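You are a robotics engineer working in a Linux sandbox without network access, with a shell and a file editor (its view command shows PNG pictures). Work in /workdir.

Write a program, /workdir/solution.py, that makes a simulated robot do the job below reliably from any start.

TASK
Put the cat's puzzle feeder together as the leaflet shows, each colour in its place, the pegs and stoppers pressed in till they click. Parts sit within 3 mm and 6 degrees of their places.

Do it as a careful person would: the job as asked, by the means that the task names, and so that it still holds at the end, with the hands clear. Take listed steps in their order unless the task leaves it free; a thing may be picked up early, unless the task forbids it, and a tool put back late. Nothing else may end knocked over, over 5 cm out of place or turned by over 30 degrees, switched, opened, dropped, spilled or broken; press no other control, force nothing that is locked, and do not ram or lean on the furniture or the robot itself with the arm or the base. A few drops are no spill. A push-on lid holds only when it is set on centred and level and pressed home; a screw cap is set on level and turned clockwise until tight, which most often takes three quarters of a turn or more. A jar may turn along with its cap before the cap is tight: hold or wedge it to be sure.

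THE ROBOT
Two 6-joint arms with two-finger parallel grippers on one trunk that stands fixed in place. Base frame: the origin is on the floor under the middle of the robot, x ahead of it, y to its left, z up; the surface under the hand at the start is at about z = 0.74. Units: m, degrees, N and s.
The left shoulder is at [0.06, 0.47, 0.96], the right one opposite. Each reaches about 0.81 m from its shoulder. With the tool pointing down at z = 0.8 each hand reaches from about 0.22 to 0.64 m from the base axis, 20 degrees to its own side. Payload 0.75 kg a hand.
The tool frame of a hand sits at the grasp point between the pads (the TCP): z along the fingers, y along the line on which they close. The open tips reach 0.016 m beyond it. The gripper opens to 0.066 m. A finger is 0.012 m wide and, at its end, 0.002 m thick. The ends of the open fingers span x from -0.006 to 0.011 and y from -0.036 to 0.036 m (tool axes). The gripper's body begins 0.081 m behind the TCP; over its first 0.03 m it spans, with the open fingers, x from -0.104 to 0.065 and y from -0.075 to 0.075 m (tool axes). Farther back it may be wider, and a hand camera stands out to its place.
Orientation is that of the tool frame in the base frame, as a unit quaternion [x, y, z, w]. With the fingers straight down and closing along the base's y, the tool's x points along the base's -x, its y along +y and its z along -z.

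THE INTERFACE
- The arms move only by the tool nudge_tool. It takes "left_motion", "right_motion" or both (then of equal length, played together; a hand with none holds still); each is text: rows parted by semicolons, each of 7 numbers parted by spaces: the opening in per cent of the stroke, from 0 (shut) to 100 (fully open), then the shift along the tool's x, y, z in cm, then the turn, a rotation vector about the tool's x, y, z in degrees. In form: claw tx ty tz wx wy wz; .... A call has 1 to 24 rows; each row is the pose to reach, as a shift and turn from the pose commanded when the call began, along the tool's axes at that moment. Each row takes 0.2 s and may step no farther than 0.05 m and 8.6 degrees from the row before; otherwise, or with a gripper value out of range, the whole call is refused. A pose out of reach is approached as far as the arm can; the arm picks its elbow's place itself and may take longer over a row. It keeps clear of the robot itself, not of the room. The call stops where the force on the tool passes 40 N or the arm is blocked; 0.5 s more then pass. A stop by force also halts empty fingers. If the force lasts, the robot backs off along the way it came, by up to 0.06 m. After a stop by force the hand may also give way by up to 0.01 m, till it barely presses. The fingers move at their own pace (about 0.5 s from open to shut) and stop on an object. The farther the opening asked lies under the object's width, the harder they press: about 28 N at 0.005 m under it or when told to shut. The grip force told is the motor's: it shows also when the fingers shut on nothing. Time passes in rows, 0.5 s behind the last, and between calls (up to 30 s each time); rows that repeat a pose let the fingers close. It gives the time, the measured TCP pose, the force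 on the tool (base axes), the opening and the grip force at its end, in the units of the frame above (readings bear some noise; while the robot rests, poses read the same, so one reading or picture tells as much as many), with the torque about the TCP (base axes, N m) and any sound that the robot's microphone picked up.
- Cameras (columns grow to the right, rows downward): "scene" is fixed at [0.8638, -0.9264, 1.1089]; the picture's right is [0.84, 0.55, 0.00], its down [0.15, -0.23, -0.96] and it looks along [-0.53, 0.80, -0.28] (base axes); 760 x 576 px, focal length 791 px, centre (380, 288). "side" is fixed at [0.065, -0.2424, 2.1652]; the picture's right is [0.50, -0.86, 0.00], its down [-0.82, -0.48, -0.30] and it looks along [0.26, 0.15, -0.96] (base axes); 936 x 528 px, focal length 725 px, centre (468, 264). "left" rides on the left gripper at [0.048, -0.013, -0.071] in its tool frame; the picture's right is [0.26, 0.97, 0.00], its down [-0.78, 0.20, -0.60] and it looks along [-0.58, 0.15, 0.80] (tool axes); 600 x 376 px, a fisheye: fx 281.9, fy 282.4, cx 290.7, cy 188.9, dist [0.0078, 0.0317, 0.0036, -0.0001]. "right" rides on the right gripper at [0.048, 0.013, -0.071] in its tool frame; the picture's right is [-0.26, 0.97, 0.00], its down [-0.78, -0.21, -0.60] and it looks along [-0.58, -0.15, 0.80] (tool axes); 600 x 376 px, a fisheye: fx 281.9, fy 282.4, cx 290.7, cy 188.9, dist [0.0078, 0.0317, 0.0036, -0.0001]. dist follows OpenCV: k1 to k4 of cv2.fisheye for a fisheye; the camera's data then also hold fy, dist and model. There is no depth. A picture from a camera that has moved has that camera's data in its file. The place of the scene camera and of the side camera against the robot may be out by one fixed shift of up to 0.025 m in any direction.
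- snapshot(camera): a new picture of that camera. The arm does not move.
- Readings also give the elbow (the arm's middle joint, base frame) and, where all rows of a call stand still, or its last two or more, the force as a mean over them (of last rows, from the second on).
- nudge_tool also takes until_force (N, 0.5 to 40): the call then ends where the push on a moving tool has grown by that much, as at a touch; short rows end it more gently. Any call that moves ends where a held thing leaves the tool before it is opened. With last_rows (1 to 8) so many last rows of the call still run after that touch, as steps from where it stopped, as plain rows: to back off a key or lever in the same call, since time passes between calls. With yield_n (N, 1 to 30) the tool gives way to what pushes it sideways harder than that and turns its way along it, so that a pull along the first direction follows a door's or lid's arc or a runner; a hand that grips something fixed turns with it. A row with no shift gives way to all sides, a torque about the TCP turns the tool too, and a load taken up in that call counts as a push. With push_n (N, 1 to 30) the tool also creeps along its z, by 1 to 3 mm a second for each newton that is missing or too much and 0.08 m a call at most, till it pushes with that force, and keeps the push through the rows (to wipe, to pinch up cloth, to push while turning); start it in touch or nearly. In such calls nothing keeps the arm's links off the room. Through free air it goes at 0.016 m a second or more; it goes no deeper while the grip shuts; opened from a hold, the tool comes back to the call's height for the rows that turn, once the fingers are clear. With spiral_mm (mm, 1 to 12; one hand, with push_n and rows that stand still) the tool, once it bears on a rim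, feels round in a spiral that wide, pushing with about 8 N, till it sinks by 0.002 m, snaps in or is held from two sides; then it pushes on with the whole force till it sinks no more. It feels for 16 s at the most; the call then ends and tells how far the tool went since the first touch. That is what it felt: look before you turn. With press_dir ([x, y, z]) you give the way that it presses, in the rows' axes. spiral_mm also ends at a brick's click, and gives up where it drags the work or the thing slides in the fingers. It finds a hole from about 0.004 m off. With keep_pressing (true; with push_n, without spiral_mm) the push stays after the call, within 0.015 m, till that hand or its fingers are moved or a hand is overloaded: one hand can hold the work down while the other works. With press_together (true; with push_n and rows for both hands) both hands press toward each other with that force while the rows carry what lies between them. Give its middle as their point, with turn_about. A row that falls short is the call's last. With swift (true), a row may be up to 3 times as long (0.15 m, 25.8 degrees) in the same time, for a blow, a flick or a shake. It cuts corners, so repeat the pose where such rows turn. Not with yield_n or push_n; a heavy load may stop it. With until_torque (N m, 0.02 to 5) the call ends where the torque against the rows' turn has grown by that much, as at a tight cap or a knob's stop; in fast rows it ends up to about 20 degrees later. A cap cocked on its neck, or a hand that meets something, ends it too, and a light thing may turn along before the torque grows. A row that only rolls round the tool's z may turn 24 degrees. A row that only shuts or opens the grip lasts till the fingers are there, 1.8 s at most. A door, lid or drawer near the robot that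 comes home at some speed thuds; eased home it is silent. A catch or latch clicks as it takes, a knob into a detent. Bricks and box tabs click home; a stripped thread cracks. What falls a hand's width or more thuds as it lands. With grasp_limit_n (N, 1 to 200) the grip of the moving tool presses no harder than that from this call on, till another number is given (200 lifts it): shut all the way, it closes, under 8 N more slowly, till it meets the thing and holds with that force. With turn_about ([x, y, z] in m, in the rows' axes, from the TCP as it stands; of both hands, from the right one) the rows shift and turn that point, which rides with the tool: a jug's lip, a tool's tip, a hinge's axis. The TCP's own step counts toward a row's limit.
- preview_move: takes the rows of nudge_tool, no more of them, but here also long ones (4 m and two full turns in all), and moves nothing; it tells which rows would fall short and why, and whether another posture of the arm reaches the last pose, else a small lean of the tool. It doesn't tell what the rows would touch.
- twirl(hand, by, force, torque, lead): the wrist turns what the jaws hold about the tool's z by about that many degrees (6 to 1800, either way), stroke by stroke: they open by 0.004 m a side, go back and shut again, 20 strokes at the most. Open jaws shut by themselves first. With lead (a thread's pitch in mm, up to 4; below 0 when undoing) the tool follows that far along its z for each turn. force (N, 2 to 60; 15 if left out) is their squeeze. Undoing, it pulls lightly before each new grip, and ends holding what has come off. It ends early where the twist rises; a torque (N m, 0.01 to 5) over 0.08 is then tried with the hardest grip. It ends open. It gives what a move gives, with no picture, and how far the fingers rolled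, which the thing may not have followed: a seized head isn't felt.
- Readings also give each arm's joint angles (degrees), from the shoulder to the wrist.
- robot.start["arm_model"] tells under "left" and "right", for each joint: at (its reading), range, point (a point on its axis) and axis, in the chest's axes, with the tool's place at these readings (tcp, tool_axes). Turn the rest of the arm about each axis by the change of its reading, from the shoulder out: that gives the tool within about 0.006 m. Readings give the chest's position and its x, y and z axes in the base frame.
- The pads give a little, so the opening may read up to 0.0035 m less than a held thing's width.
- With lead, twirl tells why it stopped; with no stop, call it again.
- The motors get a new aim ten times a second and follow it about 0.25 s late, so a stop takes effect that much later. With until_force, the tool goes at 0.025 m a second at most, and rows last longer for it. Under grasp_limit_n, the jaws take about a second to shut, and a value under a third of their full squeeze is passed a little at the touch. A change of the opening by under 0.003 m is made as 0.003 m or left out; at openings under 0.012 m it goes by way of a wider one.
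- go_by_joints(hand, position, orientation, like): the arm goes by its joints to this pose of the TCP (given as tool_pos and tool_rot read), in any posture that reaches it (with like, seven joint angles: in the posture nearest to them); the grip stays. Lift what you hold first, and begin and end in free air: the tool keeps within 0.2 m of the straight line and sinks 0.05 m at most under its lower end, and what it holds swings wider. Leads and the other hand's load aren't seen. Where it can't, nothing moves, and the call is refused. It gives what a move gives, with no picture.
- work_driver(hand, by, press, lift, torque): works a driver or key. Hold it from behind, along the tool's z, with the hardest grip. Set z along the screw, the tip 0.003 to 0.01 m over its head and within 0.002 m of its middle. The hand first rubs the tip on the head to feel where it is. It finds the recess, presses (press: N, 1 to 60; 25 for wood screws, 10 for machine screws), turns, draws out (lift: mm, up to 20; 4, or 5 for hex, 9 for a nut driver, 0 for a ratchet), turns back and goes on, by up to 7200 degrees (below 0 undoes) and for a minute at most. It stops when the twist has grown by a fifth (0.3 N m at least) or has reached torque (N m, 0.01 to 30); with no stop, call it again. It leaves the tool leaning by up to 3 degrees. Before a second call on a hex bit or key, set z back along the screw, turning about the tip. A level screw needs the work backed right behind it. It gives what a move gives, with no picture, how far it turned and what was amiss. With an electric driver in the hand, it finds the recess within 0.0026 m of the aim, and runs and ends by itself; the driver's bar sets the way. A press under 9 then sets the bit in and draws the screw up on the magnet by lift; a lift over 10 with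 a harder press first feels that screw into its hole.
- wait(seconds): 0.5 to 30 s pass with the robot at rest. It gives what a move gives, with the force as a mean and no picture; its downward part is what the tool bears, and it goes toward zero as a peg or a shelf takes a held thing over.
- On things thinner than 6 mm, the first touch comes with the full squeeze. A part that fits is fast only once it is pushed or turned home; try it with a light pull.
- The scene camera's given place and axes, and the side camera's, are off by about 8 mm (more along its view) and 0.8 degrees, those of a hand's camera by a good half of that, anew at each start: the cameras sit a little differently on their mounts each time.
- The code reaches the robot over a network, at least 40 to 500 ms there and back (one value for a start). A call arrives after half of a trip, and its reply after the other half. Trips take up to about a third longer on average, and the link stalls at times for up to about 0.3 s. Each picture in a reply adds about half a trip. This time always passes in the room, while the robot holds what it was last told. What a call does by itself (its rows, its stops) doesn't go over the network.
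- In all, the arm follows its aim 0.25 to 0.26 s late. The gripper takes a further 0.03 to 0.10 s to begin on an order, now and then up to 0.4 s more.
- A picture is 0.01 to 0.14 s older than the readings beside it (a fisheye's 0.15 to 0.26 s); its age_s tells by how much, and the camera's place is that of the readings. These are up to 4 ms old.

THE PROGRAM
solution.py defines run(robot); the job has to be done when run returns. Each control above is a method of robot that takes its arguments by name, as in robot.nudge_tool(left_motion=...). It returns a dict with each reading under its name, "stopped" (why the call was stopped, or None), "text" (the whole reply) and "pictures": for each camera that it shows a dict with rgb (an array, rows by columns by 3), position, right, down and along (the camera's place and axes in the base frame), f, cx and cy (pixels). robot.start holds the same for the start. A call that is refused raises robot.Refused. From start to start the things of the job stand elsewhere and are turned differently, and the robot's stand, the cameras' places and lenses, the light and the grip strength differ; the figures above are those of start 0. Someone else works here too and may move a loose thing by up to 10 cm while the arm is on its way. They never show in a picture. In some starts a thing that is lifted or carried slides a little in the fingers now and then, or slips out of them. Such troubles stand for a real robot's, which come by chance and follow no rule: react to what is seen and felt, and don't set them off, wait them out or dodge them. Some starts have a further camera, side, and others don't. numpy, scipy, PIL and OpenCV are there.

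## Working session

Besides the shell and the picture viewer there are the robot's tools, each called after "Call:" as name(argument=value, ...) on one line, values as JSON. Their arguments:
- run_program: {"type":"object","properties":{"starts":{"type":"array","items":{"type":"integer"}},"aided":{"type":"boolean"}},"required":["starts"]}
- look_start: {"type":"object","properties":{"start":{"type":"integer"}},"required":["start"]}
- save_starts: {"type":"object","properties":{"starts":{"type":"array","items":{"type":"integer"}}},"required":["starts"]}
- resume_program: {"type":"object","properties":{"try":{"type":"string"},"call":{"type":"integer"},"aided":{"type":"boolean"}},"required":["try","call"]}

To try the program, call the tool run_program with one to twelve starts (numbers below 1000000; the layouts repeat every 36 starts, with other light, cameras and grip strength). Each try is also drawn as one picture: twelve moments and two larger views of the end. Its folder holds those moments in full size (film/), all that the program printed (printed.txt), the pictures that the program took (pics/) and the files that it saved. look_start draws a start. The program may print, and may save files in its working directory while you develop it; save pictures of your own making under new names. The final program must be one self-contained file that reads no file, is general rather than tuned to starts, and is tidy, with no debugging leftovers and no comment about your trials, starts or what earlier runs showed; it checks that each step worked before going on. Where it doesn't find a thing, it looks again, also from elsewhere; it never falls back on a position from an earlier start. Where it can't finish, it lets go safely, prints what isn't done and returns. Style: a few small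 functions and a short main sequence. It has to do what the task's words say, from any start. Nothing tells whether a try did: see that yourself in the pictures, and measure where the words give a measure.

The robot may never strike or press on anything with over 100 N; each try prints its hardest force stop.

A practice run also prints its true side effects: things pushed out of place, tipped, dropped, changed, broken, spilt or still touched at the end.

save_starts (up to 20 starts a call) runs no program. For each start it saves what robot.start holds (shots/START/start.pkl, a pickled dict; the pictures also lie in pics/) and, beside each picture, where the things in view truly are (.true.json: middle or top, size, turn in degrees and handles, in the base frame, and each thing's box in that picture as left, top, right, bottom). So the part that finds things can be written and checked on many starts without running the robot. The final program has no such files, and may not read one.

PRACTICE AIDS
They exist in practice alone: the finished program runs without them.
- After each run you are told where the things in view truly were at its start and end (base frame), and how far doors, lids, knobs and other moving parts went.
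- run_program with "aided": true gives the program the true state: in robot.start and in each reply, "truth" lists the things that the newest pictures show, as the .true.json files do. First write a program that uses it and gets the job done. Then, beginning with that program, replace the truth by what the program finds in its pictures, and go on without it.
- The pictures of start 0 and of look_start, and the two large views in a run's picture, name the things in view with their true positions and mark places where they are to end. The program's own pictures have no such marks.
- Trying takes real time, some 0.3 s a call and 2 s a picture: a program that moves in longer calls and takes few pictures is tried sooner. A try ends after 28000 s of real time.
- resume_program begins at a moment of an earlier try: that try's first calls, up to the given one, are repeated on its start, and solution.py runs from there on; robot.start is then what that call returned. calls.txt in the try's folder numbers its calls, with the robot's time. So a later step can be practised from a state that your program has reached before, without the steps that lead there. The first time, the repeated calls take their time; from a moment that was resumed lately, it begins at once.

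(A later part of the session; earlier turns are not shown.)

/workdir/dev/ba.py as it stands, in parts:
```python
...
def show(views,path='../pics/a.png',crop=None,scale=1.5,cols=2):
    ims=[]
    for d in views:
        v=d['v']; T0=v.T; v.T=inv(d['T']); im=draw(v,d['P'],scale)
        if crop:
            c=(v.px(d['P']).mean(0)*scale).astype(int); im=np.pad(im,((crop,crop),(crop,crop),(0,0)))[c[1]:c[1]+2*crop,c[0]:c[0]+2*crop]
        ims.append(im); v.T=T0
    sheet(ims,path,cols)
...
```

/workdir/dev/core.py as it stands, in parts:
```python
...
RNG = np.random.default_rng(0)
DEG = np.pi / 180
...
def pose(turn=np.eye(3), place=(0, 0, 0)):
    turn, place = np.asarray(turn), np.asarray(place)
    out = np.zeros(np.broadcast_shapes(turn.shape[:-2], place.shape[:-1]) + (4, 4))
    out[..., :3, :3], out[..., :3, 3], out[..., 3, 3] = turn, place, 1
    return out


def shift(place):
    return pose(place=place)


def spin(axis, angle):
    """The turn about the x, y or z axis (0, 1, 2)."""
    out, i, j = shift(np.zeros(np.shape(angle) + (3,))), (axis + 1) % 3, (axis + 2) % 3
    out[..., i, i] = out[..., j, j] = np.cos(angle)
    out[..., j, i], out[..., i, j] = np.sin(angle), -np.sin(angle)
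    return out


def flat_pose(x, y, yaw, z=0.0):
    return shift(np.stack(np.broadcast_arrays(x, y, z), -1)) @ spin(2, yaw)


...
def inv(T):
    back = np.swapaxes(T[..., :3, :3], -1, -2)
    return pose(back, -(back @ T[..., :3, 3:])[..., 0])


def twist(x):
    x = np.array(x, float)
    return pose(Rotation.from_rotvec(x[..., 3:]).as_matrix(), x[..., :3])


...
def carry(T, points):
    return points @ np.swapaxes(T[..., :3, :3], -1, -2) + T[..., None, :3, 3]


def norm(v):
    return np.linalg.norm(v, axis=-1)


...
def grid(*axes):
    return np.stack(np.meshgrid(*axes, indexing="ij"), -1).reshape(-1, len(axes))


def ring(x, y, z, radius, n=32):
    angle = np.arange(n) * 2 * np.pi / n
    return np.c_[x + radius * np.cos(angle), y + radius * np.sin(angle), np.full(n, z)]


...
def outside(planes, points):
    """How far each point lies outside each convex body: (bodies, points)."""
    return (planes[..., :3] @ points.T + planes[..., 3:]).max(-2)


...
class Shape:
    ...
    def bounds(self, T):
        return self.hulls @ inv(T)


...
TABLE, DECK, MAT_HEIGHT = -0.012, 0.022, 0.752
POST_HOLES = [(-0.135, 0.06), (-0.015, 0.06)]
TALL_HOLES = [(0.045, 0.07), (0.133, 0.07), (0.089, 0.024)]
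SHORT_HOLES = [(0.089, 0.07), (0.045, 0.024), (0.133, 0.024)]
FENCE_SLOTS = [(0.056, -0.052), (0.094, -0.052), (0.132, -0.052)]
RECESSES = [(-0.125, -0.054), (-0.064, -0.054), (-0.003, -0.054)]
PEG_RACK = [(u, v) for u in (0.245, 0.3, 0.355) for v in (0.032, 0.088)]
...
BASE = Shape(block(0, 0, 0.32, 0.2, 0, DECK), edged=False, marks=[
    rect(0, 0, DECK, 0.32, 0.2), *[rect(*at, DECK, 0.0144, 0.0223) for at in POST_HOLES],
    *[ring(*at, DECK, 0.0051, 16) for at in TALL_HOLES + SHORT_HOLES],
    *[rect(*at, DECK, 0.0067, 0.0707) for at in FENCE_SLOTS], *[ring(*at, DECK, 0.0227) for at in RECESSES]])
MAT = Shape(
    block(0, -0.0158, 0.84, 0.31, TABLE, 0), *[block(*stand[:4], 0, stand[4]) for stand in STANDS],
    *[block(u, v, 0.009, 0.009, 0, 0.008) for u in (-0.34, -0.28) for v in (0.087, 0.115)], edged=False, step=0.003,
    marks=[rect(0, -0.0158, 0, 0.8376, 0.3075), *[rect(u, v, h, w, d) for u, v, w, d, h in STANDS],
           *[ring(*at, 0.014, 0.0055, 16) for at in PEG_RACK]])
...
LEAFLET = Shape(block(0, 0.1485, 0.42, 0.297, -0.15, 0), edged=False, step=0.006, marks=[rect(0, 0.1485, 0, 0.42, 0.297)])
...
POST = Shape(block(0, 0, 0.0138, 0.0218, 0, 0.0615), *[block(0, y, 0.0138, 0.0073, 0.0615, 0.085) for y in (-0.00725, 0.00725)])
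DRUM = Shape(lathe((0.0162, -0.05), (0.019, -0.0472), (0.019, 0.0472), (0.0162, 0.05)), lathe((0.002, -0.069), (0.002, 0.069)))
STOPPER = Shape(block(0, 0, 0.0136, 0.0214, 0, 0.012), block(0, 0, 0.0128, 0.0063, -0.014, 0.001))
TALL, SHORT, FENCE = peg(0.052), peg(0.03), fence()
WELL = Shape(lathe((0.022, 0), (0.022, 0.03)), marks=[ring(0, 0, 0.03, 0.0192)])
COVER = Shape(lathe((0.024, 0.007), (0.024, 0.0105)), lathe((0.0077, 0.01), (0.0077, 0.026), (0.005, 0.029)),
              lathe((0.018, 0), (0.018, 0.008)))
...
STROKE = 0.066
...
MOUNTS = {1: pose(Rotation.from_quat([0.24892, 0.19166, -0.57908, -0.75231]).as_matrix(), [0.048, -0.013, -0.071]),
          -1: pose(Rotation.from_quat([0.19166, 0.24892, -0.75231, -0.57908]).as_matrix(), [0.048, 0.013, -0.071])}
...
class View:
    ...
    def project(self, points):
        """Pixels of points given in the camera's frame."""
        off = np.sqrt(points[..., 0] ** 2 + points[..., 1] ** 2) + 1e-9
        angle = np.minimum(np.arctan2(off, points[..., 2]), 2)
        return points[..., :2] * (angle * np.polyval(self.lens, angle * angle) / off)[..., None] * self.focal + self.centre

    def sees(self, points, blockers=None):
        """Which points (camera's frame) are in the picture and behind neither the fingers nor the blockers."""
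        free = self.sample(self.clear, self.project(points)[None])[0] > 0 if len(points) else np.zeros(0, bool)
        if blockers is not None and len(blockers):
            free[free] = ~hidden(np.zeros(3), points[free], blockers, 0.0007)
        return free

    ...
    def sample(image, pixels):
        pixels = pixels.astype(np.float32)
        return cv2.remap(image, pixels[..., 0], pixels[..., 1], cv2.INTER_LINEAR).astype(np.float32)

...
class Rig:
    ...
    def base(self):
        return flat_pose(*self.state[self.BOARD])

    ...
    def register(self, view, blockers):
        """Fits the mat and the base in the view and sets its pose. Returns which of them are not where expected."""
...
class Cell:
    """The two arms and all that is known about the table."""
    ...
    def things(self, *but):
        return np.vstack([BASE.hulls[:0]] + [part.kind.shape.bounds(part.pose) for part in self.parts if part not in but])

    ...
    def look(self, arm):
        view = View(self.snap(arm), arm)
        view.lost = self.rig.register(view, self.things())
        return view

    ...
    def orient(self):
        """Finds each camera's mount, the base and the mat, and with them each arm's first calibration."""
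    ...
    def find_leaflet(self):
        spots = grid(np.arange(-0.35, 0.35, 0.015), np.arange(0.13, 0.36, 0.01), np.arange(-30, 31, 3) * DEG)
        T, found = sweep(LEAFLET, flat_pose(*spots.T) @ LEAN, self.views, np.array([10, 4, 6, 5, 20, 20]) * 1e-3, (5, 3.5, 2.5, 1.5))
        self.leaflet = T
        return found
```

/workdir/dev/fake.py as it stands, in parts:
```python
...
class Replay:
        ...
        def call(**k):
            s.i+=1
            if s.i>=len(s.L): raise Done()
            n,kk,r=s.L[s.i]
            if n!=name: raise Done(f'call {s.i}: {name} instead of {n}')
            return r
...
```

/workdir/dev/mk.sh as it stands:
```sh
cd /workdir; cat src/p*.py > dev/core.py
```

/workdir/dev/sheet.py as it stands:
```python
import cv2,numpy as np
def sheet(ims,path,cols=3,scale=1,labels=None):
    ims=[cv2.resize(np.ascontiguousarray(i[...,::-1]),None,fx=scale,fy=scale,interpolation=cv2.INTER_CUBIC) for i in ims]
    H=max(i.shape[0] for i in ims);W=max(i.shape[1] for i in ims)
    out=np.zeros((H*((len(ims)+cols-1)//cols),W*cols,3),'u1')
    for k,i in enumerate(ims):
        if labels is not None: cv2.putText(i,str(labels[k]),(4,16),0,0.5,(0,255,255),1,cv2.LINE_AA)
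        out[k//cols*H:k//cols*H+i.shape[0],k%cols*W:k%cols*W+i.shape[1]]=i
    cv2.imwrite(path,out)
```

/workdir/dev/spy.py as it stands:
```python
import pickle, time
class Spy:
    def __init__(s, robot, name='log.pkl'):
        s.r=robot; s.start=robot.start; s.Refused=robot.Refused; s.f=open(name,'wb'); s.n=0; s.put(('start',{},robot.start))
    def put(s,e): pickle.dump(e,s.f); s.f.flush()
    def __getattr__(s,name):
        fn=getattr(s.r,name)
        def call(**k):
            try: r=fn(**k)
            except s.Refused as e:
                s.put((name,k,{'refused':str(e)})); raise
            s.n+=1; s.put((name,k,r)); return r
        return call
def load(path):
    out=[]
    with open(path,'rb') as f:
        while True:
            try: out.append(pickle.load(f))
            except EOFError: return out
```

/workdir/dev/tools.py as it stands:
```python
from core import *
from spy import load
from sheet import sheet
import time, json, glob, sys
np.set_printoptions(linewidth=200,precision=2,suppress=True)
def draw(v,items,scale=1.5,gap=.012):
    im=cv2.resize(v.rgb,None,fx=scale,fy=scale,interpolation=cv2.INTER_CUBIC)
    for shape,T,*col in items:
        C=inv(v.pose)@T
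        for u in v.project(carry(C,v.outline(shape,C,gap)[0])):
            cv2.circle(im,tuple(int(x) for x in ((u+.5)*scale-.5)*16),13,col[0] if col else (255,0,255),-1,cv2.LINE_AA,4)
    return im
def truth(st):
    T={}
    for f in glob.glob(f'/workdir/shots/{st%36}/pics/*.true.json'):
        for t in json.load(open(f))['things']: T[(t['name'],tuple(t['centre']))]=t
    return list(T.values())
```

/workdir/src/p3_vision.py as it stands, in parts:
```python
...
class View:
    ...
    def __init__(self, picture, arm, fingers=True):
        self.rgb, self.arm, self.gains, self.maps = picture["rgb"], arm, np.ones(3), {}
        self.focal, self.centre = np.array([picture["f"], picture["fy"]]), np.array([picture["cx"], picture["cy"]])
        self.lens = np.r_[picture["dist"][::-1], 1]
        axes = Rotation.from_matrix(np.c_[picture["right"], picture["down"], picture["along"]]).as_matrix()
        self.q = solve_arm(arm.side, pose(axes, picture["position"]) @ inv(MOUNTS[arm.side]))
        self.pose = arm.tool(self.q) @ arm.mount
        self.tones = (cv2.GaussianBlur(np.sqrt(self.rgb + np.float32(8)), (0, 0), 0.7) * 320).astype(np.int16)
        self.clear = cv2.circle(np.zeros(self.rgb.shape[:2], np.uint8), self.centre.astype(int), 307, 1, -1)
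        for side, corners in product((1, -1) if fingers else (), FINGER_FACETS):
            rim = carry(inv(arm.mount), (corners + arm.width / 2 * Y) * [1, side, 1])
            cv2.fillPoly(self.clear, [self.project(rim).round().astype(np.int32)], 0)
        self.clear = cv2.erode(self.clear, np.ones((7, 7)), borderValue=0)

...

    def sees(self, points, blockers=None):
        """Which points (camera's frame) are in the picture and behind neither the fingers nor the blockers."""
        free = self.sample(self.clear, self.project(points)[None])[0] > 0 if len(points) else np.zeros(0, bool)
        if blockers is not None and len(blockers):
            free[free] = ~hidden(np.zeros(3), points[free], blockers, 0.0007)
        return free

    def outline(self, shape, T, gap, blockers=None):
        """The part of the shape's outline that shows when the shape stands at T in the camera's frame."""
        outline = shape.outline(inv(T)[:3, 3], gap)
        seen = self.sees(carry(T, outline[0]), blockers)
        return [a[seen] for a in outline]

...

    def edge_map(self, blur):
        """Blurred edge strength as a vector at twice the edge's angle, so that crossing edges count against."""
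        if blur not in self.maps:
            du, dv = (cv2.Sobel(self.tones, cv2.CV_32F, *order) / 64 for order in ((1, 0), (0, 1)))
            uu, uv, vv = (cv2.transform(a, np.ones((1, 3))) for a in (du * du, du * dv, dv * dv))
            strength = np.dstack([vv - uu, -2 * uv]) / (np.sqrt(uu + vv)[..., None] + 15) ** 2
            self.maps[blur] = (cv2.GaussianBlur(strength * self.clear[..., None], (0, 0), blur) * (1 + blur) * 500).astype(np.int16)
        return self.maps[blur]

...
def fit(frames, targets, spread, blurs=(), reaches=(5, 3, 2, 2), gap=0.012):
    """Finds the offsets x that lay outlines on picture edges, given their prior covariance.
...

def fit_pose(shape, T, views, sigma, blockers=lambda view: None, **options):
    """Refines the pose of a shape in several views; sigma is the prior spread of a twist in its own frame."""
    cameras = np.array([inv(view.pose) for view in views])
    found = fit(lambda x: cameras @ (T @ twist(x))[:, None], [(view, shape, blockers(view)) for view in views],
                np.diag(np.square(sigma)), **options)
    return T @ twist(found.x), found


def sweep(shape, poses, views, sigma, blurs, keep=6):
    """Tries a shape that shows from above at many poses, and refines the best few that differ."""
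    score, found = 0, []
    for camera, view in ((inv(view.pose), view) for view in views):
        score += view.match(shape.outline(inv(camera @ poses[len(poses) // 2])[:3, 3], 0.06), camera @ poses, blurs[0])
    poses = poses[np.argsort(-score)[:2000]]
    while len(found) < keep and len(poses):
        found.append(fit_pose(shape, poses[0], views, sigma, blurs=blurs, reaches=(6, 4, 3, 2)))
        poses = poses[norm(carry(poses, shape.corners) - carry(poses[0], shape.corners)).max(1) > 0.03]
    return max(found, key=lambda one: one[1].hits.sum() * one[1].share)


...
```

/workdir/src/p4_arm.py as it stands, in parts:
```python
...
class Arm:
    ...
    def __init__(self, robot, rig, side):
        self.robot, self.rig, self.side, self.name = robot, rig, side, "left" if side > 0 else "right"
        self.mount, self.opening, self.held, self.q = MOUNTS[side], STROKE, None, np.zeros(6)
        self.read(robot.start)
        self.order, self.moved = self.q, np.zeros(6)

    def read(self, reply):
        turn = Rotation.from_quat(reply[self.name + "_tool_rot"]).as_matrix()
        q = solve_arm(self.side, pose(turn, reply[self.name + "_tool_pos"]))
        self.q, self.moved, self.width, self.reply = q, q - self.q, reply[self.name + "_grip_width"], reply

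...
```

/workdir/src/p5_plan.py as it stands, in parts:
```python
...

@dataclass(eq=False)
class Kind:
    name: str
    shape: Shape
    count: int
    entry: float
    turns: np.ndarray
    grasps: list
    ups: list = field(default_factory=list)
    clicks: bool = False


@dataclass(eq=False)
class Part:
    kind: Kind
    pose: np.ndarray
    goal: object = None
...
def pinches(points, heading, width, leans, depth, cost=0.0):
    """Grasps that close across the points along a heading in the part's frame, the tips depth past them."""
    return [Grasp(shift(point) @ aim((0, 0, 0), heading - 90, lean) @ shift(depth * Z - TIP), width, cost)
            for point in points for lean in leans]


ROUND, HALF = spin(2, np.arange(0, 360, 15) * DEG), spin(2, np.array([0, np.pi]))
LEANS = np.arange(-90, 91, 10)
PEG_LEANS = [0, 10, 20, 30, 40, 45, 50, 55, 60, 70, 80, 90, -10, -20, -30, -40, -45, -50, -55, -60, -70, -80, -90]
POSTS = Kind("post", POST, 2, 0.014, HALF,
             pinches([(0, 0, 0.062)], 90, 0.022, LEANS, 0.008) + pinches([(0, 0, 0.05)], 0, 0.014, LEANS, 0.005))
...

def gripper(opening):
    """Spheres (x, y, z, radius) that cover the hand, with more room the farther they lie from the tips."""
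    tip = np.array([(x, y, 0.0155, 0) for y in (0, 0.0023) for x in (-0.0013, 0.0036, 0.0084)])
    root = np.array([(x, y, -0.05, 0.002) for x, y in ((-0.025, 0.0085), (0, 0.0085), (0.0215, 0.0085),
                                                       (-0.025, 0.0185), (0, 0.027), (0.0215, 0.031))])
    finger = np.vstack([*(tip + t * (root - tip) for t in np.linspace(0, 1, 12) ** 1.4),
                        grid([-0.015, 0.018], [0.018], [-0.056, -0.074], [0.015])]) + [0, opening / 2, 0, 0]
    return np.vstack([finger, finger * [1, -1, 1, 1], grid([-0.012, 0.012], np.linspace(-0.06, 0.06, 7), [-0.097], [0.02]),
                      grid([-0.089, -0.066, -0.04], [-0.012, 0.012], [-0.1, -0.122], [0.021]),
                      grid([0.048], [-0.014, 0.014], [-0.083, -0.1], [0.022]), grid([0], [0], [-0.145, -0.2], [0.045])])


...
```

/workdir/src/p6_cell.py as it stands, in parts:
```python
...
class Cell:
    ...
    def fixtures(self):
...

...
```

```bash
cd /workdir
cd dev; cat > u5.py <<'E'
"Registers the survey logs and caches cells."
from tools import *
import pickle
class R:
    def __init__(s,run):
        s.L=load(f'../runs/{run}/log.pkl'); s.start=s.L[0][2]; s.P={h:[r for m,k,r in s.L if m=='snapshot' and k['camera']==h][::-1 if run<'007' else 1] for h in('left','right')}
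    def nudge_tool(s,**k): return s.start
    def go_by_joints(s,**k): return s.start
    def snapshot(s,camera): return s.P[camera].pop(0)
def survey(run):
    r=R(run); cell=Cell(r); cell.orient()
    for a in cell.arms:
        while r.P[a.name]: cell.views.append(cell.look(a))
    for v in cell.views: v.lost=cell.rig.register(v,cell.things())
    cell.find_leaflet(); return cell
RUNS=sorted(p.split('/')[-1] for p in glob.glob('../runs/00[67]_*'))
if __name__=='__main__':
    c=survey(sys.argv[1]); sheet([draw(v,[(BASE,c.rig.base),(MAT,np.eye(4),(0,255,255))],.8,.03) for v in c.views[2:]],'../pics/a.png',3)
E
export OMP_NUM_THREADS=1; python u5.py 007_start96
```

```text
(no output)
```

View /workdir/pics/a.png

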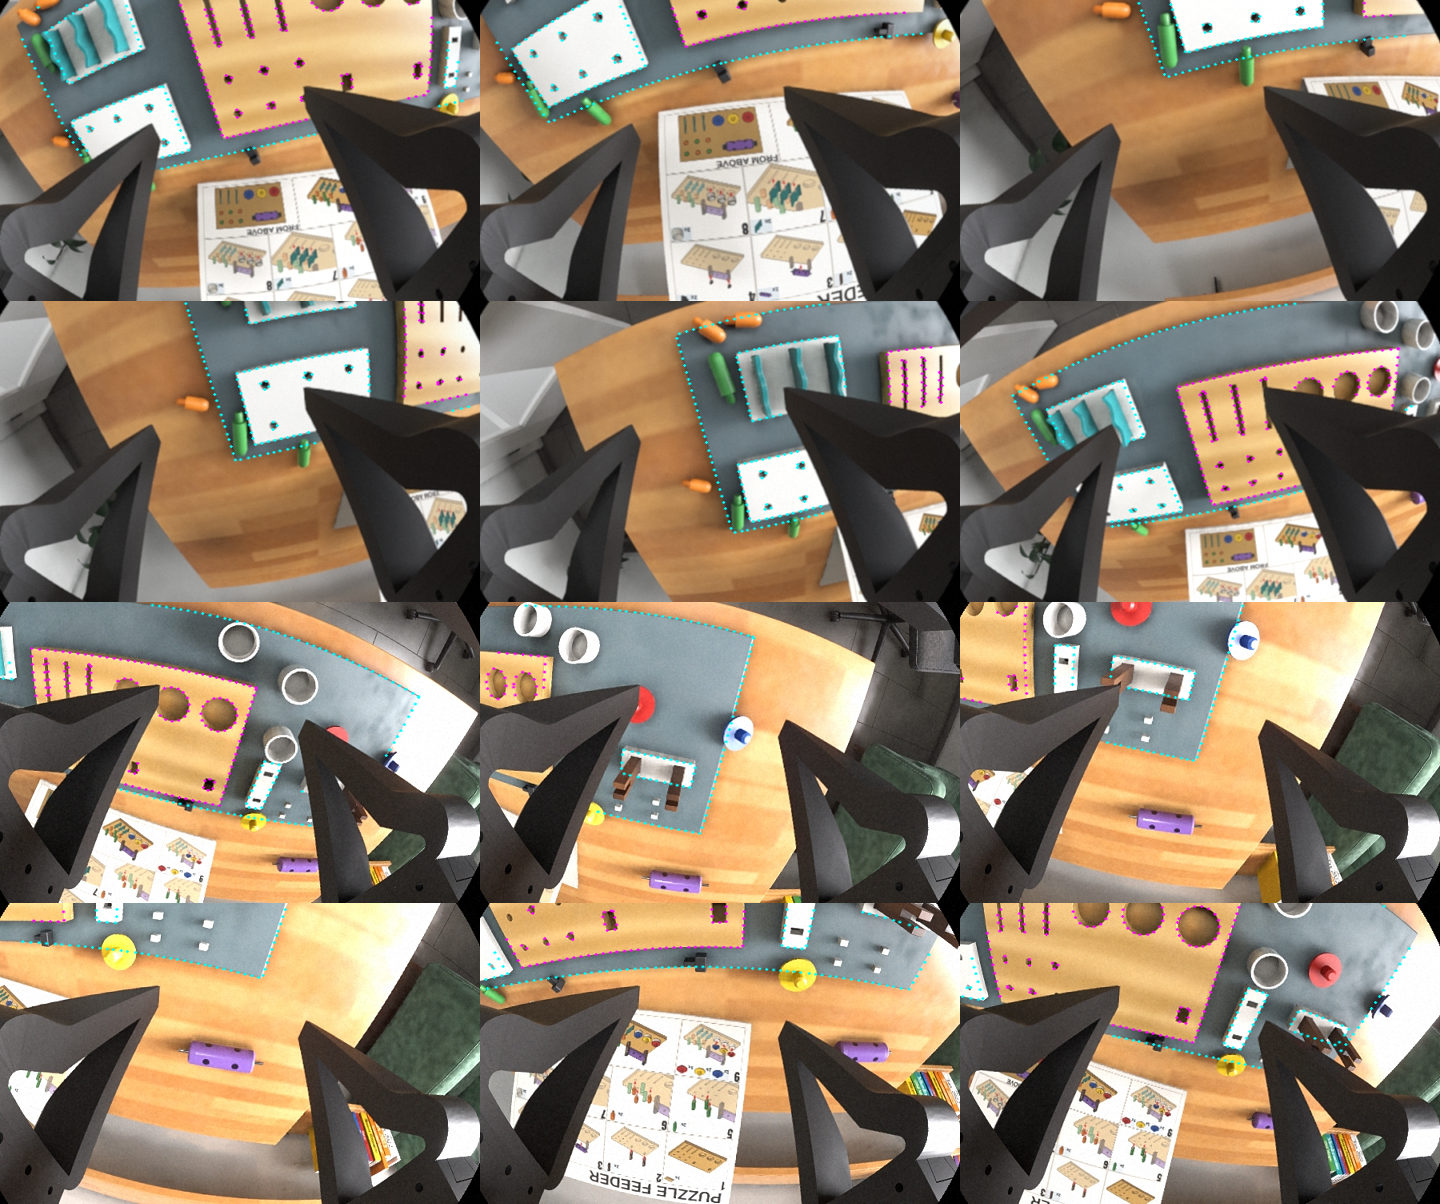

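```bash
cd /workdir/dev; python -c "
from tools import *
for t in truth(0)[:5]: print(t)"; cat > u6.py <<'E'
from u5 import *
import re
def true_parts(cell,run):
    tr=truth(int(run.split('start')[1])); b=[t for t in tr if 'base' in t['name']][0]
    W=cell.rig.base@inv(flat_pose(b['centre'][0],b['centre'][1],b['turn_deg' if 'turn_deg' in b else 'turn']*DEG,MAT_HEIGHT))
    return [(t['name'],carry(W,np.array([t['centre']]))[0],t) for t in tr if t is not b]
if __name__=='__main__':
  for run in RUNS:
    c=survey(run); c.robot=None
    for a in c.arms: a.robot=None; a.reply=None
    for v in c.views: v.maps={}
    pickle.dump(c,open(f'/tmp/cell_{run}.pkl','wb'))
E
export OMP_NUM_THREADS=1; time python u6.py
```

```text
{'name': 'puzzle feeder base', 'centre': [0.445, -0.056, 0.763], 'size': [0.32, 0.2, 0.022], 'yaw': -89.0, 'tilt': 0, 'foot_top_z': [0.752, 0.774], 'box': [-50, -61, 175, 150]}
{'name': 'wavy fence', 'centre': [0.365, -0.302, 0.771], 'size': [0.006, 0.07, 0.039], 'yaw': -89.0, 'tilt': 0, 'foot_top_z': [0.752, 0.791]}
{'name': 'wavy fence', 'centre': [0.365, -0.348, 0.771], 'size': [0.006, 0.07, 0.039], 'yaw': -89.0, 'tilt': 0, 'foot_top_z': [0.752, 0.791]}
{'name': 'wavy fence', 'centre': [0.366, -0.394, 0.771], 'size': [0.006, 0.07, 0.039], 'yaw': -89.0, 'tilt': 0, 'foot_top_z': [0.752, 0.791]}
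{'name': 'treat well', 'centre': [0.472, 0.359, 0.767], 'size': [0.044, 0.044, 0.03], 'yaw': -180.0, 'tilt': 0, 'foot_top_z': [0.752, 0.782], 'box': [291, 95, 323, 131]}
real	1m9.028s
user	1m8.208s
sys	0m0.768s
```

```bash
cd /workdir/dev; sed -i "s/b\['turn_deg' if 'turn_deg' in b else 'turn'\]/b['yaw']/" u6.py; cat > u7.py <<'E'
from u6 import *
def colours(v,pts,bl=None):
    P=carry(inv(v.pose),pts); P=P[v.sees(P,bl)]
    return v.sample(v.rgb,v.project(P)[None])[0] if len(P) else np.zeros((0,3))
MATP=grid(np.arange(-.41,.41,.01),np.arange(-.165,.135,.01),[0]); DP=grid(np.arange(-.15,.15,.01),np.arange(-.09,.09,.01),[DECK])
if __name__=='__main__':
  for run in RUNS[::2]:
    c=pickle.load(open(f'/tmp/cell_{run}.pkl','rb'))
    for a in c.arms:
        M=[];D=[]
        for v in c.views:
            if v.arm is a:
                m=colours(v,MATP,np.vstack([MAT.hulls[1:],BASE.bounds(c.rig.base)])@v.pose); d=colours(v,carry(c.rig.base,DP))
                if len(m)>100: M.append(np.median(m,0))
                if len(d)>100: D.append(np.median(d,0))
        print(run,a.name,'mat',np.mean(M,0).round(),np.round([m[1] for m in M]),'deck',np.mean(D,0).round(),np.round([m[1] for m in D]))
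E
python u7.py
```

```text
006_start36 right mat [ 88. 101. 108.] [116.  93. 109. 105.  86.  99.] deck [206. 169. 120.] [165. 179. 164. 169. 170.]
006_start36 left mat [ 95. 105. 113.] [105. 106. 111.  91. 102. 117.] deck [204. 164. 105.] [156. 164. 173.]
006_start39 right mat [106. 116. 119.] [113.  99. 136. 140.  98. 108.] deck [244. 197. 144.] [177. 191. 213. 207.]
006_start39 left mat [108. 120. 131.] [118. 136. 112. 118. 116. 118.] deck [218. 178. 117.] [179. 183. 174. 174.]
006_start51 right mat [93. 96. 93.] [100.  90. 114. 100.  77.  97.] deck [215. 162. 104.] [148. 163. 166. 171.]
006_start51 left mat [107. 109. 107.] [103. 103. 121. 109. 109. 110.] deck [220. 163.  97.] [155. 151. 184.]
006_start56 right mat [100. 108. 105.] [104. 109. 128. 106.  90.] deck [205. 160. 100.] [157. 160. 162.]
006_start56 left mat [103. 112. 117.] [105. 113. 110. 118. 113.] deck [197. 156.  97.] [152. 160.]
006_start60 right mat [ 91. 101.  95.] [ 99.  93. 117. 103.  87. 108.] deck [201. 162. 102.] [145. 159. 167. 160. 177.]
006_start60 left mat [ 92. 103.  96.] [103.  98.  99. 104. 102. 114.] deck [191. 150.  83.] [151. 144. 156.]
006_start66 right mat [ 85. 100. 105.] [ 92.  88. 134. 102.  94.  91.] deck [195. 165. 117.] [137. 156. 190. 176.]
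006_start66 left mat [94. 97. 96.] [ 98.  93.  97.  99.  91. 102.] deck [194. 142.  84.] [129. 152. 150. 136.]
007_start100 right mat [69. 74. 72.] [91. 72. 73. 70. 67. 71.] deck [187. 146.  96.] [150. 132. 136. 160. 160. 136.]
007_start100 left mat [ 95.  97. 101.] [ 90.  93.  99. 107.  98. 102.  89.] deck [194. 142.  87.] [136. 143. 152. 139.]
007_start73 right mat [ 98. 112. 124.] [112. 103. 108. 144. 102.  99. 116.] deck [220. 180. 136.] [169. 171. 202. 180.]
007_start73 left mat [ 98. 110. 121.] [103. 117. 107.  99. 114. 115. 113.] deck [203. 163. 108.] [156. 168. 164.]
007_start80 right mat [ 93. 107. 111.] [105.  97. 120. 104.  96. 112. 115.] deck [226. 186. 134.] [160. 180. 202. 180. 210. 183.]
007_start80 left mat [ 98. 103. 107.] [109. 108. 100. 104. 100.  93. 105.] deck [203. 152.  95.] [150. 160. 144. 146. 159.]
```

```bash
cd /workdir/dev; cat > u8.py <<'E'
from u7 import *
S={}
for run in RUNS:
    c=pickle.load(open(f'/tmp/cell_{run}.pkl','rb'))
    for a in c.arms:
        V=[v for v in c.views if v.arm is a]
        g=np.array([95,104,108])/np.median(np.vstack([colours(v,MATP,np.vstack([MAT.hulls[1:],BASE.bounds(c.rig.base)])@v.pose) for v in V]),0)
        for v in V:
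            add=lambda n,p,bl=None: S.setdefault(n,[]).append(colours(v,p,bl)*g)
            add('mat',MATP[::40]); add('deck',carry(c.rig.base,DP[::15])); add('table',grid([-.5,-.45,.45,.5],[-.1,0,.1],[TABLE]))
            for n,p,t in true_parts(c,run):
                if norm(p-v.pose[:3,3])>.4: continue
                if 'cover' in n: add('cover',p+np.vstack([ring(0,0,-.004,.014,6),[[0,0,.008]]]))
                elif 'well' in n: add('well',p+ring(0,0,.005,.015,6))
                else: add(n,p+RNG.normal(size=(5,3))*.001)
W=np.full((900,1600,3),128,np.uint8)
for i,(n,x) in enumerate(S.items()):
    x=np.vstack(x); x=x[RNG.permutation(len(x))[:1500]]; f=x/(x.sum(1,keepdims=True)+30)
    A=(f[:,0]-f[:,1]); B=(f[:,0]+f[:,1]-2*f[:,2])/3**.5
    ox,oy=160+320*(i%5),230+450*(i//5)
    for k in range(-2,3): cv2.line(W,(ox+k*60,oy-180),(ox+k*60,oy+180),(100,100,100))
    for k in range(-3,4): cv2.line(W,(ox-150,oy+k*60),(ox+150,oy+k*60),(0,0,0) if k==0 else (100,100,100))
    cv2.line(W,(ox,oy-180),(ox,oy+180),(0,0,0))
    for a,b,col in zip(A,B,x): cv2.circle(W,(int(ox+a*300),int(oy-b*300)),1,tuple(int(min(255,k)) for k in col[::-1]),-1)
    cv2.putText(W,n,(ox-100,oy-200),0,.7,(0,0,0),2); print(n,np.percentile(x,[20,50,80],axis=0).round().tolist())
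cv2.imwrite('../pics/a.png',W)
E
python u8.py
```

```text
mat [[84.0, 90.0, 85.0], [121.0, 125.0, 109.0], [210.0, 173.0, 144.0]]
deck [[184.0, 147.0, 92.0], [208.0, 166.0, 109.0], [228.0, 184.0, 128.0]]
table [[152.0, 102.0, 66.0], [184.0, 129.0, 81.0], [213.0, 165.0, 120.0]]
wavy fence [[44.0, 84.0, 86.0], [58.0, 105.0, 109.0], [80.0, 156.0, 164.0]]
well [[84.0, 80.0, 77.0], [120.0, 114.0, 112.0], [166.0, 162.0, 159.0]]
tall peg [[71.0, 127.0, 71.0], [89.0, 166.0, 94.0], [104.0, 183.0, 108.0]]
short peg [[191.0, 107.0, 48.0], [224.0, 133.0, 58.0], [244.0, 151.0, 81.0]]
cover [[67.0, 57.0, 47.0], [178.0, 100.0, 75.0], [217.0, 191.0, 149.0]]
forked post [[56.0, 41.0, 32.0], [68.0, 48.0, 39.0], [100.0, 73.0, 59.0]]
treat drum [[129.0, 89.0, 165.0], [148.0, 109.0, 191.0], [168.0, 128.0, 209.0]]
```

View /workdir/pics/a.png

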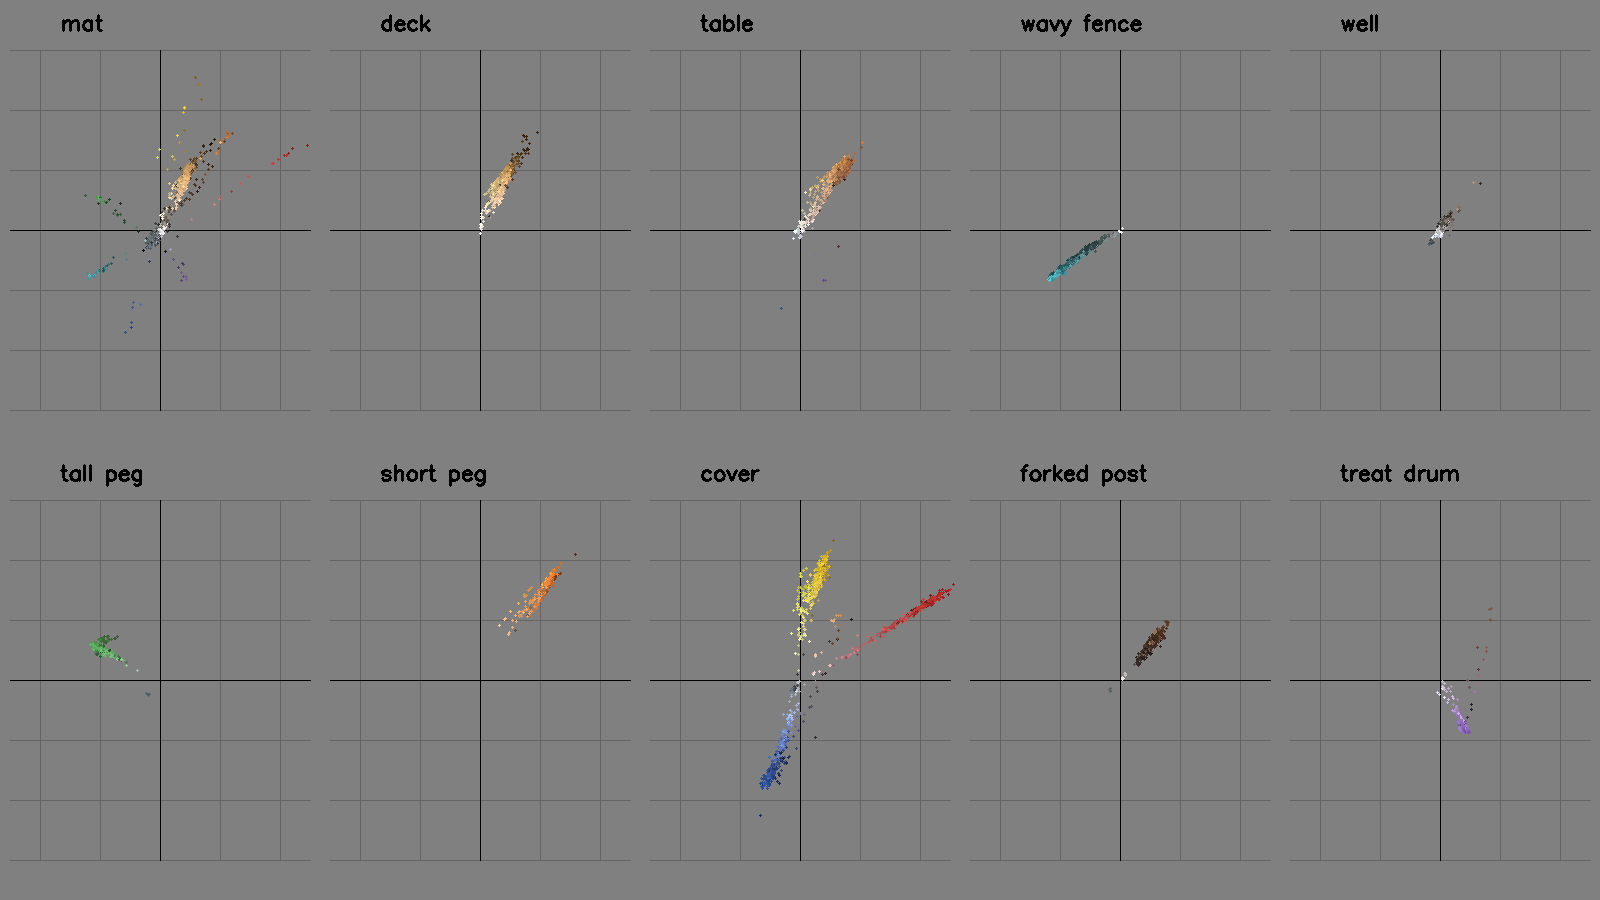

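```bash
cd /workdir; python - <<'E'
p='src/p3_vision.py'; s=open(p).read()
s=s.replace('''self.rgb, self.arm, self.gains, self.maps = picture["rgb"], arm, np.ones(3), {}''','''self.rgb, self.arm, self.maps = picture["rgb"], arm, {}''')
s=s.replace('''            rim = carry(inv(arm.mount), (corners + arm.width / 2 * Y) * [1, side, 1])
            cv2.fillPoly(self.clear, [self.project(rim).round().astype(np.int32)], 0)
''','''            self.blot(self.clear, carry(inv(arm.mount), (corners + arm.width / 2 * Y) * [1, side, 1]))
''')
s=s.replace('''    def sees(self''','''    def blot(self, mask, rim):
        cv2.fillPoly(mask, [self.project(rim).round().astype(np.int32)], 0)

    def sees(self''')
s=s.replace('''    def edge_map(self''','''    def likeness(self, paint):
        """How much each pixel looks like a paint, 0 to 255: hue, range of saturation, range of brightness."""
        if paint not in self.maps:
            hue, dull, vivid, dark, bright = paint
            r, g, b = cv2.split(cv2.GaussianBlur(self.rgb * self.arm.gains.astype(np.float32), (0, 0), 0.8))
            tint = (r - g + 0.577j * (r + g - 2 * b)) / (r + g + b + 30) * np.complex64(np.exp(-1j * hue * DEG))
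            stray = abs(tint.imag) / (0.03 + 0.13 * abs(tint.real))
            margins = (np.minimum(tint.real - dull, vivid - tint.real) / (0.012 + 0.08 * dull), (1 - stray) * 3,
                       np.minimum(r + g + b - 3 * dark, 3 * bright - r - g - b) / 30)
            self.maps[paint] = (255 * np.prod([0.5 + 0.5 * np.tanh(m) for m in margins], 0)).astype(np.uint8)
        return self.maps[paint]

    def edge_map(self''')
a=s.index('def fit_pose'); b=s.index('def sweep')
s=s[:a]+'''def fit_pose(shape, T, views, sigma, about=None, blockers=lambda view: None, **options):
    """Refines the pose of a shape in several views; sigma is the prior spread of a twist in the frame about."""
    about, cameras = T if about is None else about, np.array([inv(view.pose) for view in views])
    found = fit(lambda x: cameras @ (about @ twist(x) @ inv(about) @ T)[:, None],
                [(view, shape, blockers(view)) for view in views], np.diag(np.square(sigma)), **options)
    return about @ twist(found.x) @ inv(about) @ T, found


def painted(paint, points, views, masks):
    """How well the points (rows, columns, 3) show the paint, as a mean over the views that see them."""
    total, weight = 0, 4
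    for view, mask in zip(views, masks):
        local = carry(inv(view.pose).astype(np.float32), points.astype(np.float32))
        pixels = view.project(local)
        seen = view.sample(mask, pixels) / (norm(local) ** 2 + 0.02)
        total, weight = total + seen * view.sample(view.likeness(paint), pixels) / 255, weight + seen
    return total / weight


'''+s[b:]
open(p,'w').write(s)

p='src/p4_arm.py'; s=open(p).read()
s=s.replace("self.mount, self.opening, self.held, self.q = MOUNTS[side], STROKE, None, np.zeros(6)","self.mount, self.gains, self.opening, self.held, self.q = MOUNTS[side], np.ones(3), STROKE, None, np.zeros(6)")
open(p,'w').write(s)

p='src/p5_plan.py'; s=open(p).read()
a=s.index('@dataclass(eq=False)\nclass Kind'); b=s.index('@dataclass(eq=False)\nclass Part')
s=s[:a]+'''@dataclass(eq=False)
class Kind:
    """A kind of part. Its goals lie in the base's frame, its racks in the mat's; it rests with one of ups upward."""
    name: str
    shape: Shape
    paint: tuple
    turns: np.ndarray
    ups: list
    grasps: list
    goals: list
    entry: float
    racks: list = field(default_factory=list)
    clicks: bool = False


'''+s[b:]
a=s.index('POSTS = Kind'); b=s.index('def gripper')
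s=s[:a]+'''

def places(spots, z):
    return [shift((*spot, z)) for spot in spots]


UP, DOWN, X_UP, Y_UP = np.eye(4), spin(0, np.pi), spin(1, -np.pi / 2), spin(0, np.pi / 2)
POST_GRASPS = pinches([(0, 0, 0.062)], 90, 0.022, LEANS, 0.008) + pinches([(0, 0, 0.05)], 0, 0.014, LEANS, 0.005)
KIT = [
    Kind("post", POST, (50, 0.06, 0.27, 0, 85), HALF, [X_UP, Y_UP], POST_GRASPS, places(POST_HOLES, 0.008), 0.014,
         places([(-0.365, 0.025), (-0.305, 0.025)], 0)),
    Kind("drum", DRUM, (-63, 0.06, 1, 0, 300), ROUND, [X_UP], [], [shift((-0.075, 0.06, 0.0715)) @ X_UP], 0.0235),
    Kind("stopper", STOPPER, (50, -0.05, 0.08, 0, 62), HALF, [X_UP, Y_UP, DOWN], [], places(POST_HOLES, 0.093), 0.014, [], True),
    Kind("tall peg", TALL, (152, 0.08, 1, 0, 300), ROUND, [X_UP], [], places(TALL_HOLES, DECK), 0.013, places(PEG_RACK, 0.014), True),
    Kind("short peg", SHORT, (52, 0.3, 1, 85, 300), ROUND, [X_UP], [], places(SHORT_HOLES, DECK), 0.013, places(PEG_RACK, 0.014), True),
    Kind("fence", FENCE, (213, 0.1, 1, 0, 300), HALF, [X_UP, UP], [], places(FENCE_SLOTS, 0.01), 0.012,
         places([(u, -0.085) for u in (0.244, 0.29, 0.336)], 0)),
    Kind("well", WELL, (50, -0.025, 0.08, 70, 300), ROUND, [UP, X_UP, DOWN], [], places(RECESSES, 0.01), 0.012),
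    *[Kind(name + " cover", COVER, paint, ROUND, [UP, spin(0, 2.3)], [], places([spot], 0.033), 0.007) for name, paint, spot in zip(
        ("red", "yellow", "blue"), ((31, 0.16, 1, 0, 300), (80, 0.17, 1, 0, 300), (252, 0.1, 1, 0, 300)), RECESSES)]]


'''+s[b:]
open(p,'w').write(s)

p='src/p6_cell.py'; s=open(p).read()
s+='''    def balance(self, arm):
        """Sets the camera's white balance by the mat."""
        spots, tones = grid(np.arange(-0.41, 0.41, 0.01), np.arange(-0.165, 0.135, 0.01), [0]), []
        for view in (view for view in self.views if view.arm is arm):
            points = carry(inv(view.pose), spots)
            seen = view.sees(points, self.fixtures()[2:] @ view.pose)
            tones.append(view.sample(view.rgb, view.project(points)[None])[0][seen])
        arm.gains = np.array([92, 104, 109]) / np.median(np.vstack(tones), 0)

    def hiding(self, *but):
        """What may hide a part, as a function of the view."""
        hulls = np.vstack([self.fixtures()[1:], self.things(*but)])
        return lambda view: hulls @ view.pose

    def unexplained(self, view):
        """The part of the picture that shows neither the fingers, the leaflet nor a known part."""
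        mask, camera = view.clear.copy(), inv(view.pose)
        for shape, T in [(LEAFLET, self.leaflet)] + [(part.kind.shape, part.pose) for part in self.parts]:
            points = carry(camera @ T, shape.points)
            if points[:, 2].max() > 0:
                view.blot(mask, points[cv2.convexHull(view.project(points).astype(np.float32), returnPoints=False)[:, 0]]
                          if shape is not LEAFLET else points)
        return mask

    def best_views(self, views, point, most=4):
        local = [carry(inv(view.pose), point[None]) for view in views]
        hide = self.fixtures()[-1:]
        ranked = [(norm(p)[0] ** 2 / p[0, 2], i) for i, p in enumerate(local) if views[i].sees(p, hide @ views[i].pose)[0]]
        return [views[i] for _, i in sorted(ranked)[:most]]

    def terrain(self):
        """The height of the fixtures' tops, as a function of points."""
        spots, hulls = grid(np.arange(-0.7, 0.7, 0.002), np.arange(-0.3, 0.4, 0.002), [0]), self.fixtures()[:-1]
        heights = np.max([np.where(outside(hull[None, :12], spots)[0] < 0, -hull[12, 3], TABLE) for hull in hulls], 0).reshape(700, 350)
        return lambda p: heights[np.clip((p[..., 0] * 500 + 350.5).astype(int), 0, 699), np.clip((p[..., 1] * 500 + 150.5).astype(int), 0, 349)]

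    def guesses(self, kind, spot, views, masks, ground):
        """The few resting poses near a spot that best cover the kind's paint."""
        shape, count = kind.shape, 900
        points = shape.points[RNG.permutation(len(shape.points))[:50]] - shape.middle
        for up in kind.ups:
            poses = flat_pose(*spot[:2], RNG.uniform(0, 2 * np.pi, count)) @ up
            for sigma in ([0.3 * shape.radius, 0.25, 0], [0.12 * shape.radius, 0.2, 0.15], [0.05 * shape.radius, 0.1, 0.08]):
                x = RNG.normal(size=(count, 6)) * np.repeat(sigma, [3, 2, 1])
                x[::2, 3:5] = 0
                middles = shift(poses[:, :3, 3])
                poses = middles @ twist(x) @ inv(middles) @ poses
                rim = carry(poses, np.vstack([points, shape.corners[::1 + len(shape.corners) // 50] - shape.middle]))
                poses[:, 2, 3] += (ground(rim) - rim[..., 2]).max(1)
                fill = painted(kind.paint, carry(poses, 0.92 * points), views, masks).mean(1)
                poses = poses[np.argsort(-fill)]
                best, poses = poses[:60], poses[RNG.integers(60, size=count)]
            yield best[0] @ shift(-shape.middle)
            other = np.flatnonzero(best[:, :3, 2] @ best[0, :3, 2] < 0.5)
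            if len(other):
                yield best[other[0]] @ shift(-shape.middle)

    def weigh(self, kind, T, views, masks, sigma=(2, 2, 2, 100, 100, 100), blurs=(2.5, 1.5)):
        """Fits a part's outline near T and rates it by its edges and its paint."""
        T, found = fit_pose(kind.shape, T, views, np.array(sigma) * 1e-3, shift(carry(T, kind.shape.middle[None])[0]),
                            self.hiding(), blurs=blurs, gap=0.008)
        points = kind.shape.middle + 0.85 * (kind.shape.points[::7] - kind.shape.middle)
        fill = painted(kind.paint, carry(T, points)[None], views, masks).mean()
        part = Part(kind, T, score=found.share * np.sqrt(fill))
        part.info = (found.share, fill, found.counts.sum())
        return part

    def search(self, kind, views):
        """Adds the missing parts of a kind that the views show."""
        missing, ground = len(kind.goals) - sum(part.kind is kind for part in self.parts), self.terrain()
        masks = {view: self.unexplained(view) for view in views}
        spots = grid(np.arange(-0.64, 0.64, 0.004), np.arange(-0.26, 0.36, 0.004), [0]).reshape(320, -1, 3)
        spots[..., 2] = ground(spots) + np.ptp(kind.shape.corners, axis=0).min() / 2
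        heat, blur = painted(kind.paint, spots, views, masks.values()), kind.shape.radius / 0.016
        heat = cv2.GaussianBlur(heat, (0, 0), blur) - cv2.GaussianBlur(heat, (0, 0), 3 * blur)
        peaks = (heat == cv2.dilate(heat, np.ones((5, 5)))) & (heat > 0.06)
        peaks = list(spots[peaks][np.argsort(-heat[peaks])][:2 * missing + 4])
        found = []
        for i, spot in enumerate([carry(T, kind.shape.middle[None])[0] for T in kind.racks] + peaks):
            near = self.best_views(views, spot)
            blots = [masks[view] for view in near]
            if near and i < len(kind.racks):
                found.append(self.weigh(kind, kind.racks[i], near, blots, (1, 1, 1, 10, 10, 10), ()))
            elif near and sum(part.score > 0.7 for part in self.apart(found)) < missing:
                found += [self.weigh(kind, T, near, blots) for T in self.guesses(kind, spot, near, blots, ground)]
        self.found = self.apart(found)
        self.parts += [part for part in self.apart(found) if part.score > 0.45][:missing]

    def apart(self, found):
        """The best of the found parts that don't run into each other or into known ones."""
        kept = []
        for part in sorted(found, key=lambda one: -one.score):
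            hulls = np.vstack([self.things()] + [other.kind.shape.bounds(other.pose) for other in kept])
            shape = part.kind.shape
            core = carry(part.pose, shape.middle + 0.7 * (shape.points[::7] - shape.middle))
            if (outside(hulls, core) < 0).any(0).mean() < 0.1:
                kept.append(part)
        return kept

'''
open(p,'w').write(s)
E
sh dev/mk.sh; cd dev; cat > u9.py <<'E'
from u6 import *
def cached(run):
    c=pickle.load(open(f'/tmp/cell_{run}.pkl','rb'))
    for a in c.arms: c.balance(a)
    return c
def crops(c,parts,n=2,R=36):
    out=[]
    for p in parts:
        m=carry(p.pose,p.kind.shape.middle[None])[0]
        for v in (c.best_views(c.views,m)*2)[:n]:
            q=carry(inv(v.pose),m[None]); u=v.project(q)[0]; r=max(p.kind.shape.radius*1.35/norm(q[0])*282,14); s=150/(2*r)
            im=cv2.warpAffine(v.rgb,np.array([[s,0,75-s*u[0]],[0,s,75-s*u[1]]]),(150,150),flags=cv2.INTER_CUBIC)
            C=inv(v.pose)@p.pose
            for w in v.project(carry(C,v.outline(p.kind.shape,C,.006)[0])): cv2.circle(im,tuple(int(x) for x in ((w-u)*s+75)*16),10,(255,0,255),-1,cv2.LINE_AA,4)
            cv2.putText(im,'%s %.2f'%(p.kind.name[:5],p.score),(2,12),0,.4,(255,255,0),1); out.append(im)
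    return out
if __name__=='__main__':
  for run in (sys.argv[1:] or RUNS):
    c=cached(run); t=time.time(); tr=true_parts(c,run); line=''
    for kind in [KIT[i] for i in (0,5,1,7,8,9,3,4,6,2)]:
        c.search(kind,c.views); P=[p for p in c.parts if p.kind is kind]
        line+=' %s'%kind.name[:2]+','.join('%d'%(100*p.score) for p in P)+'?'*(len(kind.goals)-len(P))+''.join('(%d)'%(100*p.score) for p in c.found[len(P):len(P)+1])
    err=[min([norm(carry(p.pose,p.kind.shape.middle[None])[0]-m) for p in c.parts if p.kind.name.split()[-1] in n]+[1]) for n,m,_ in tr]
    print(run[4:],'%.0fs'%(time.time()-t),line,'err %.0f'%(1e3*max(err)),flush=True)
    for v in c.views: v.maps={}
    c.found=None; pickle.dump([(KIT.index(p.kind),p.pose,p.score) for p in c.parts],open(f'/tmp/parts_{run}.pkl','wb'))
  sheet(crops(c,c.parts),'../pics/a.png',10)
E
export OMP_NUM_THREADS=1 OPENBLAS_NUM_THREADS=1; python u9.py 007_start96
```

```text
start96 7s  po70,66(38) fe65,49,47(36) dr63 re79 ye64(21) bl47(10) ta74,70,58(11) sh59,58,56(0) we80,75,75(39) st50?(29) err 6
```

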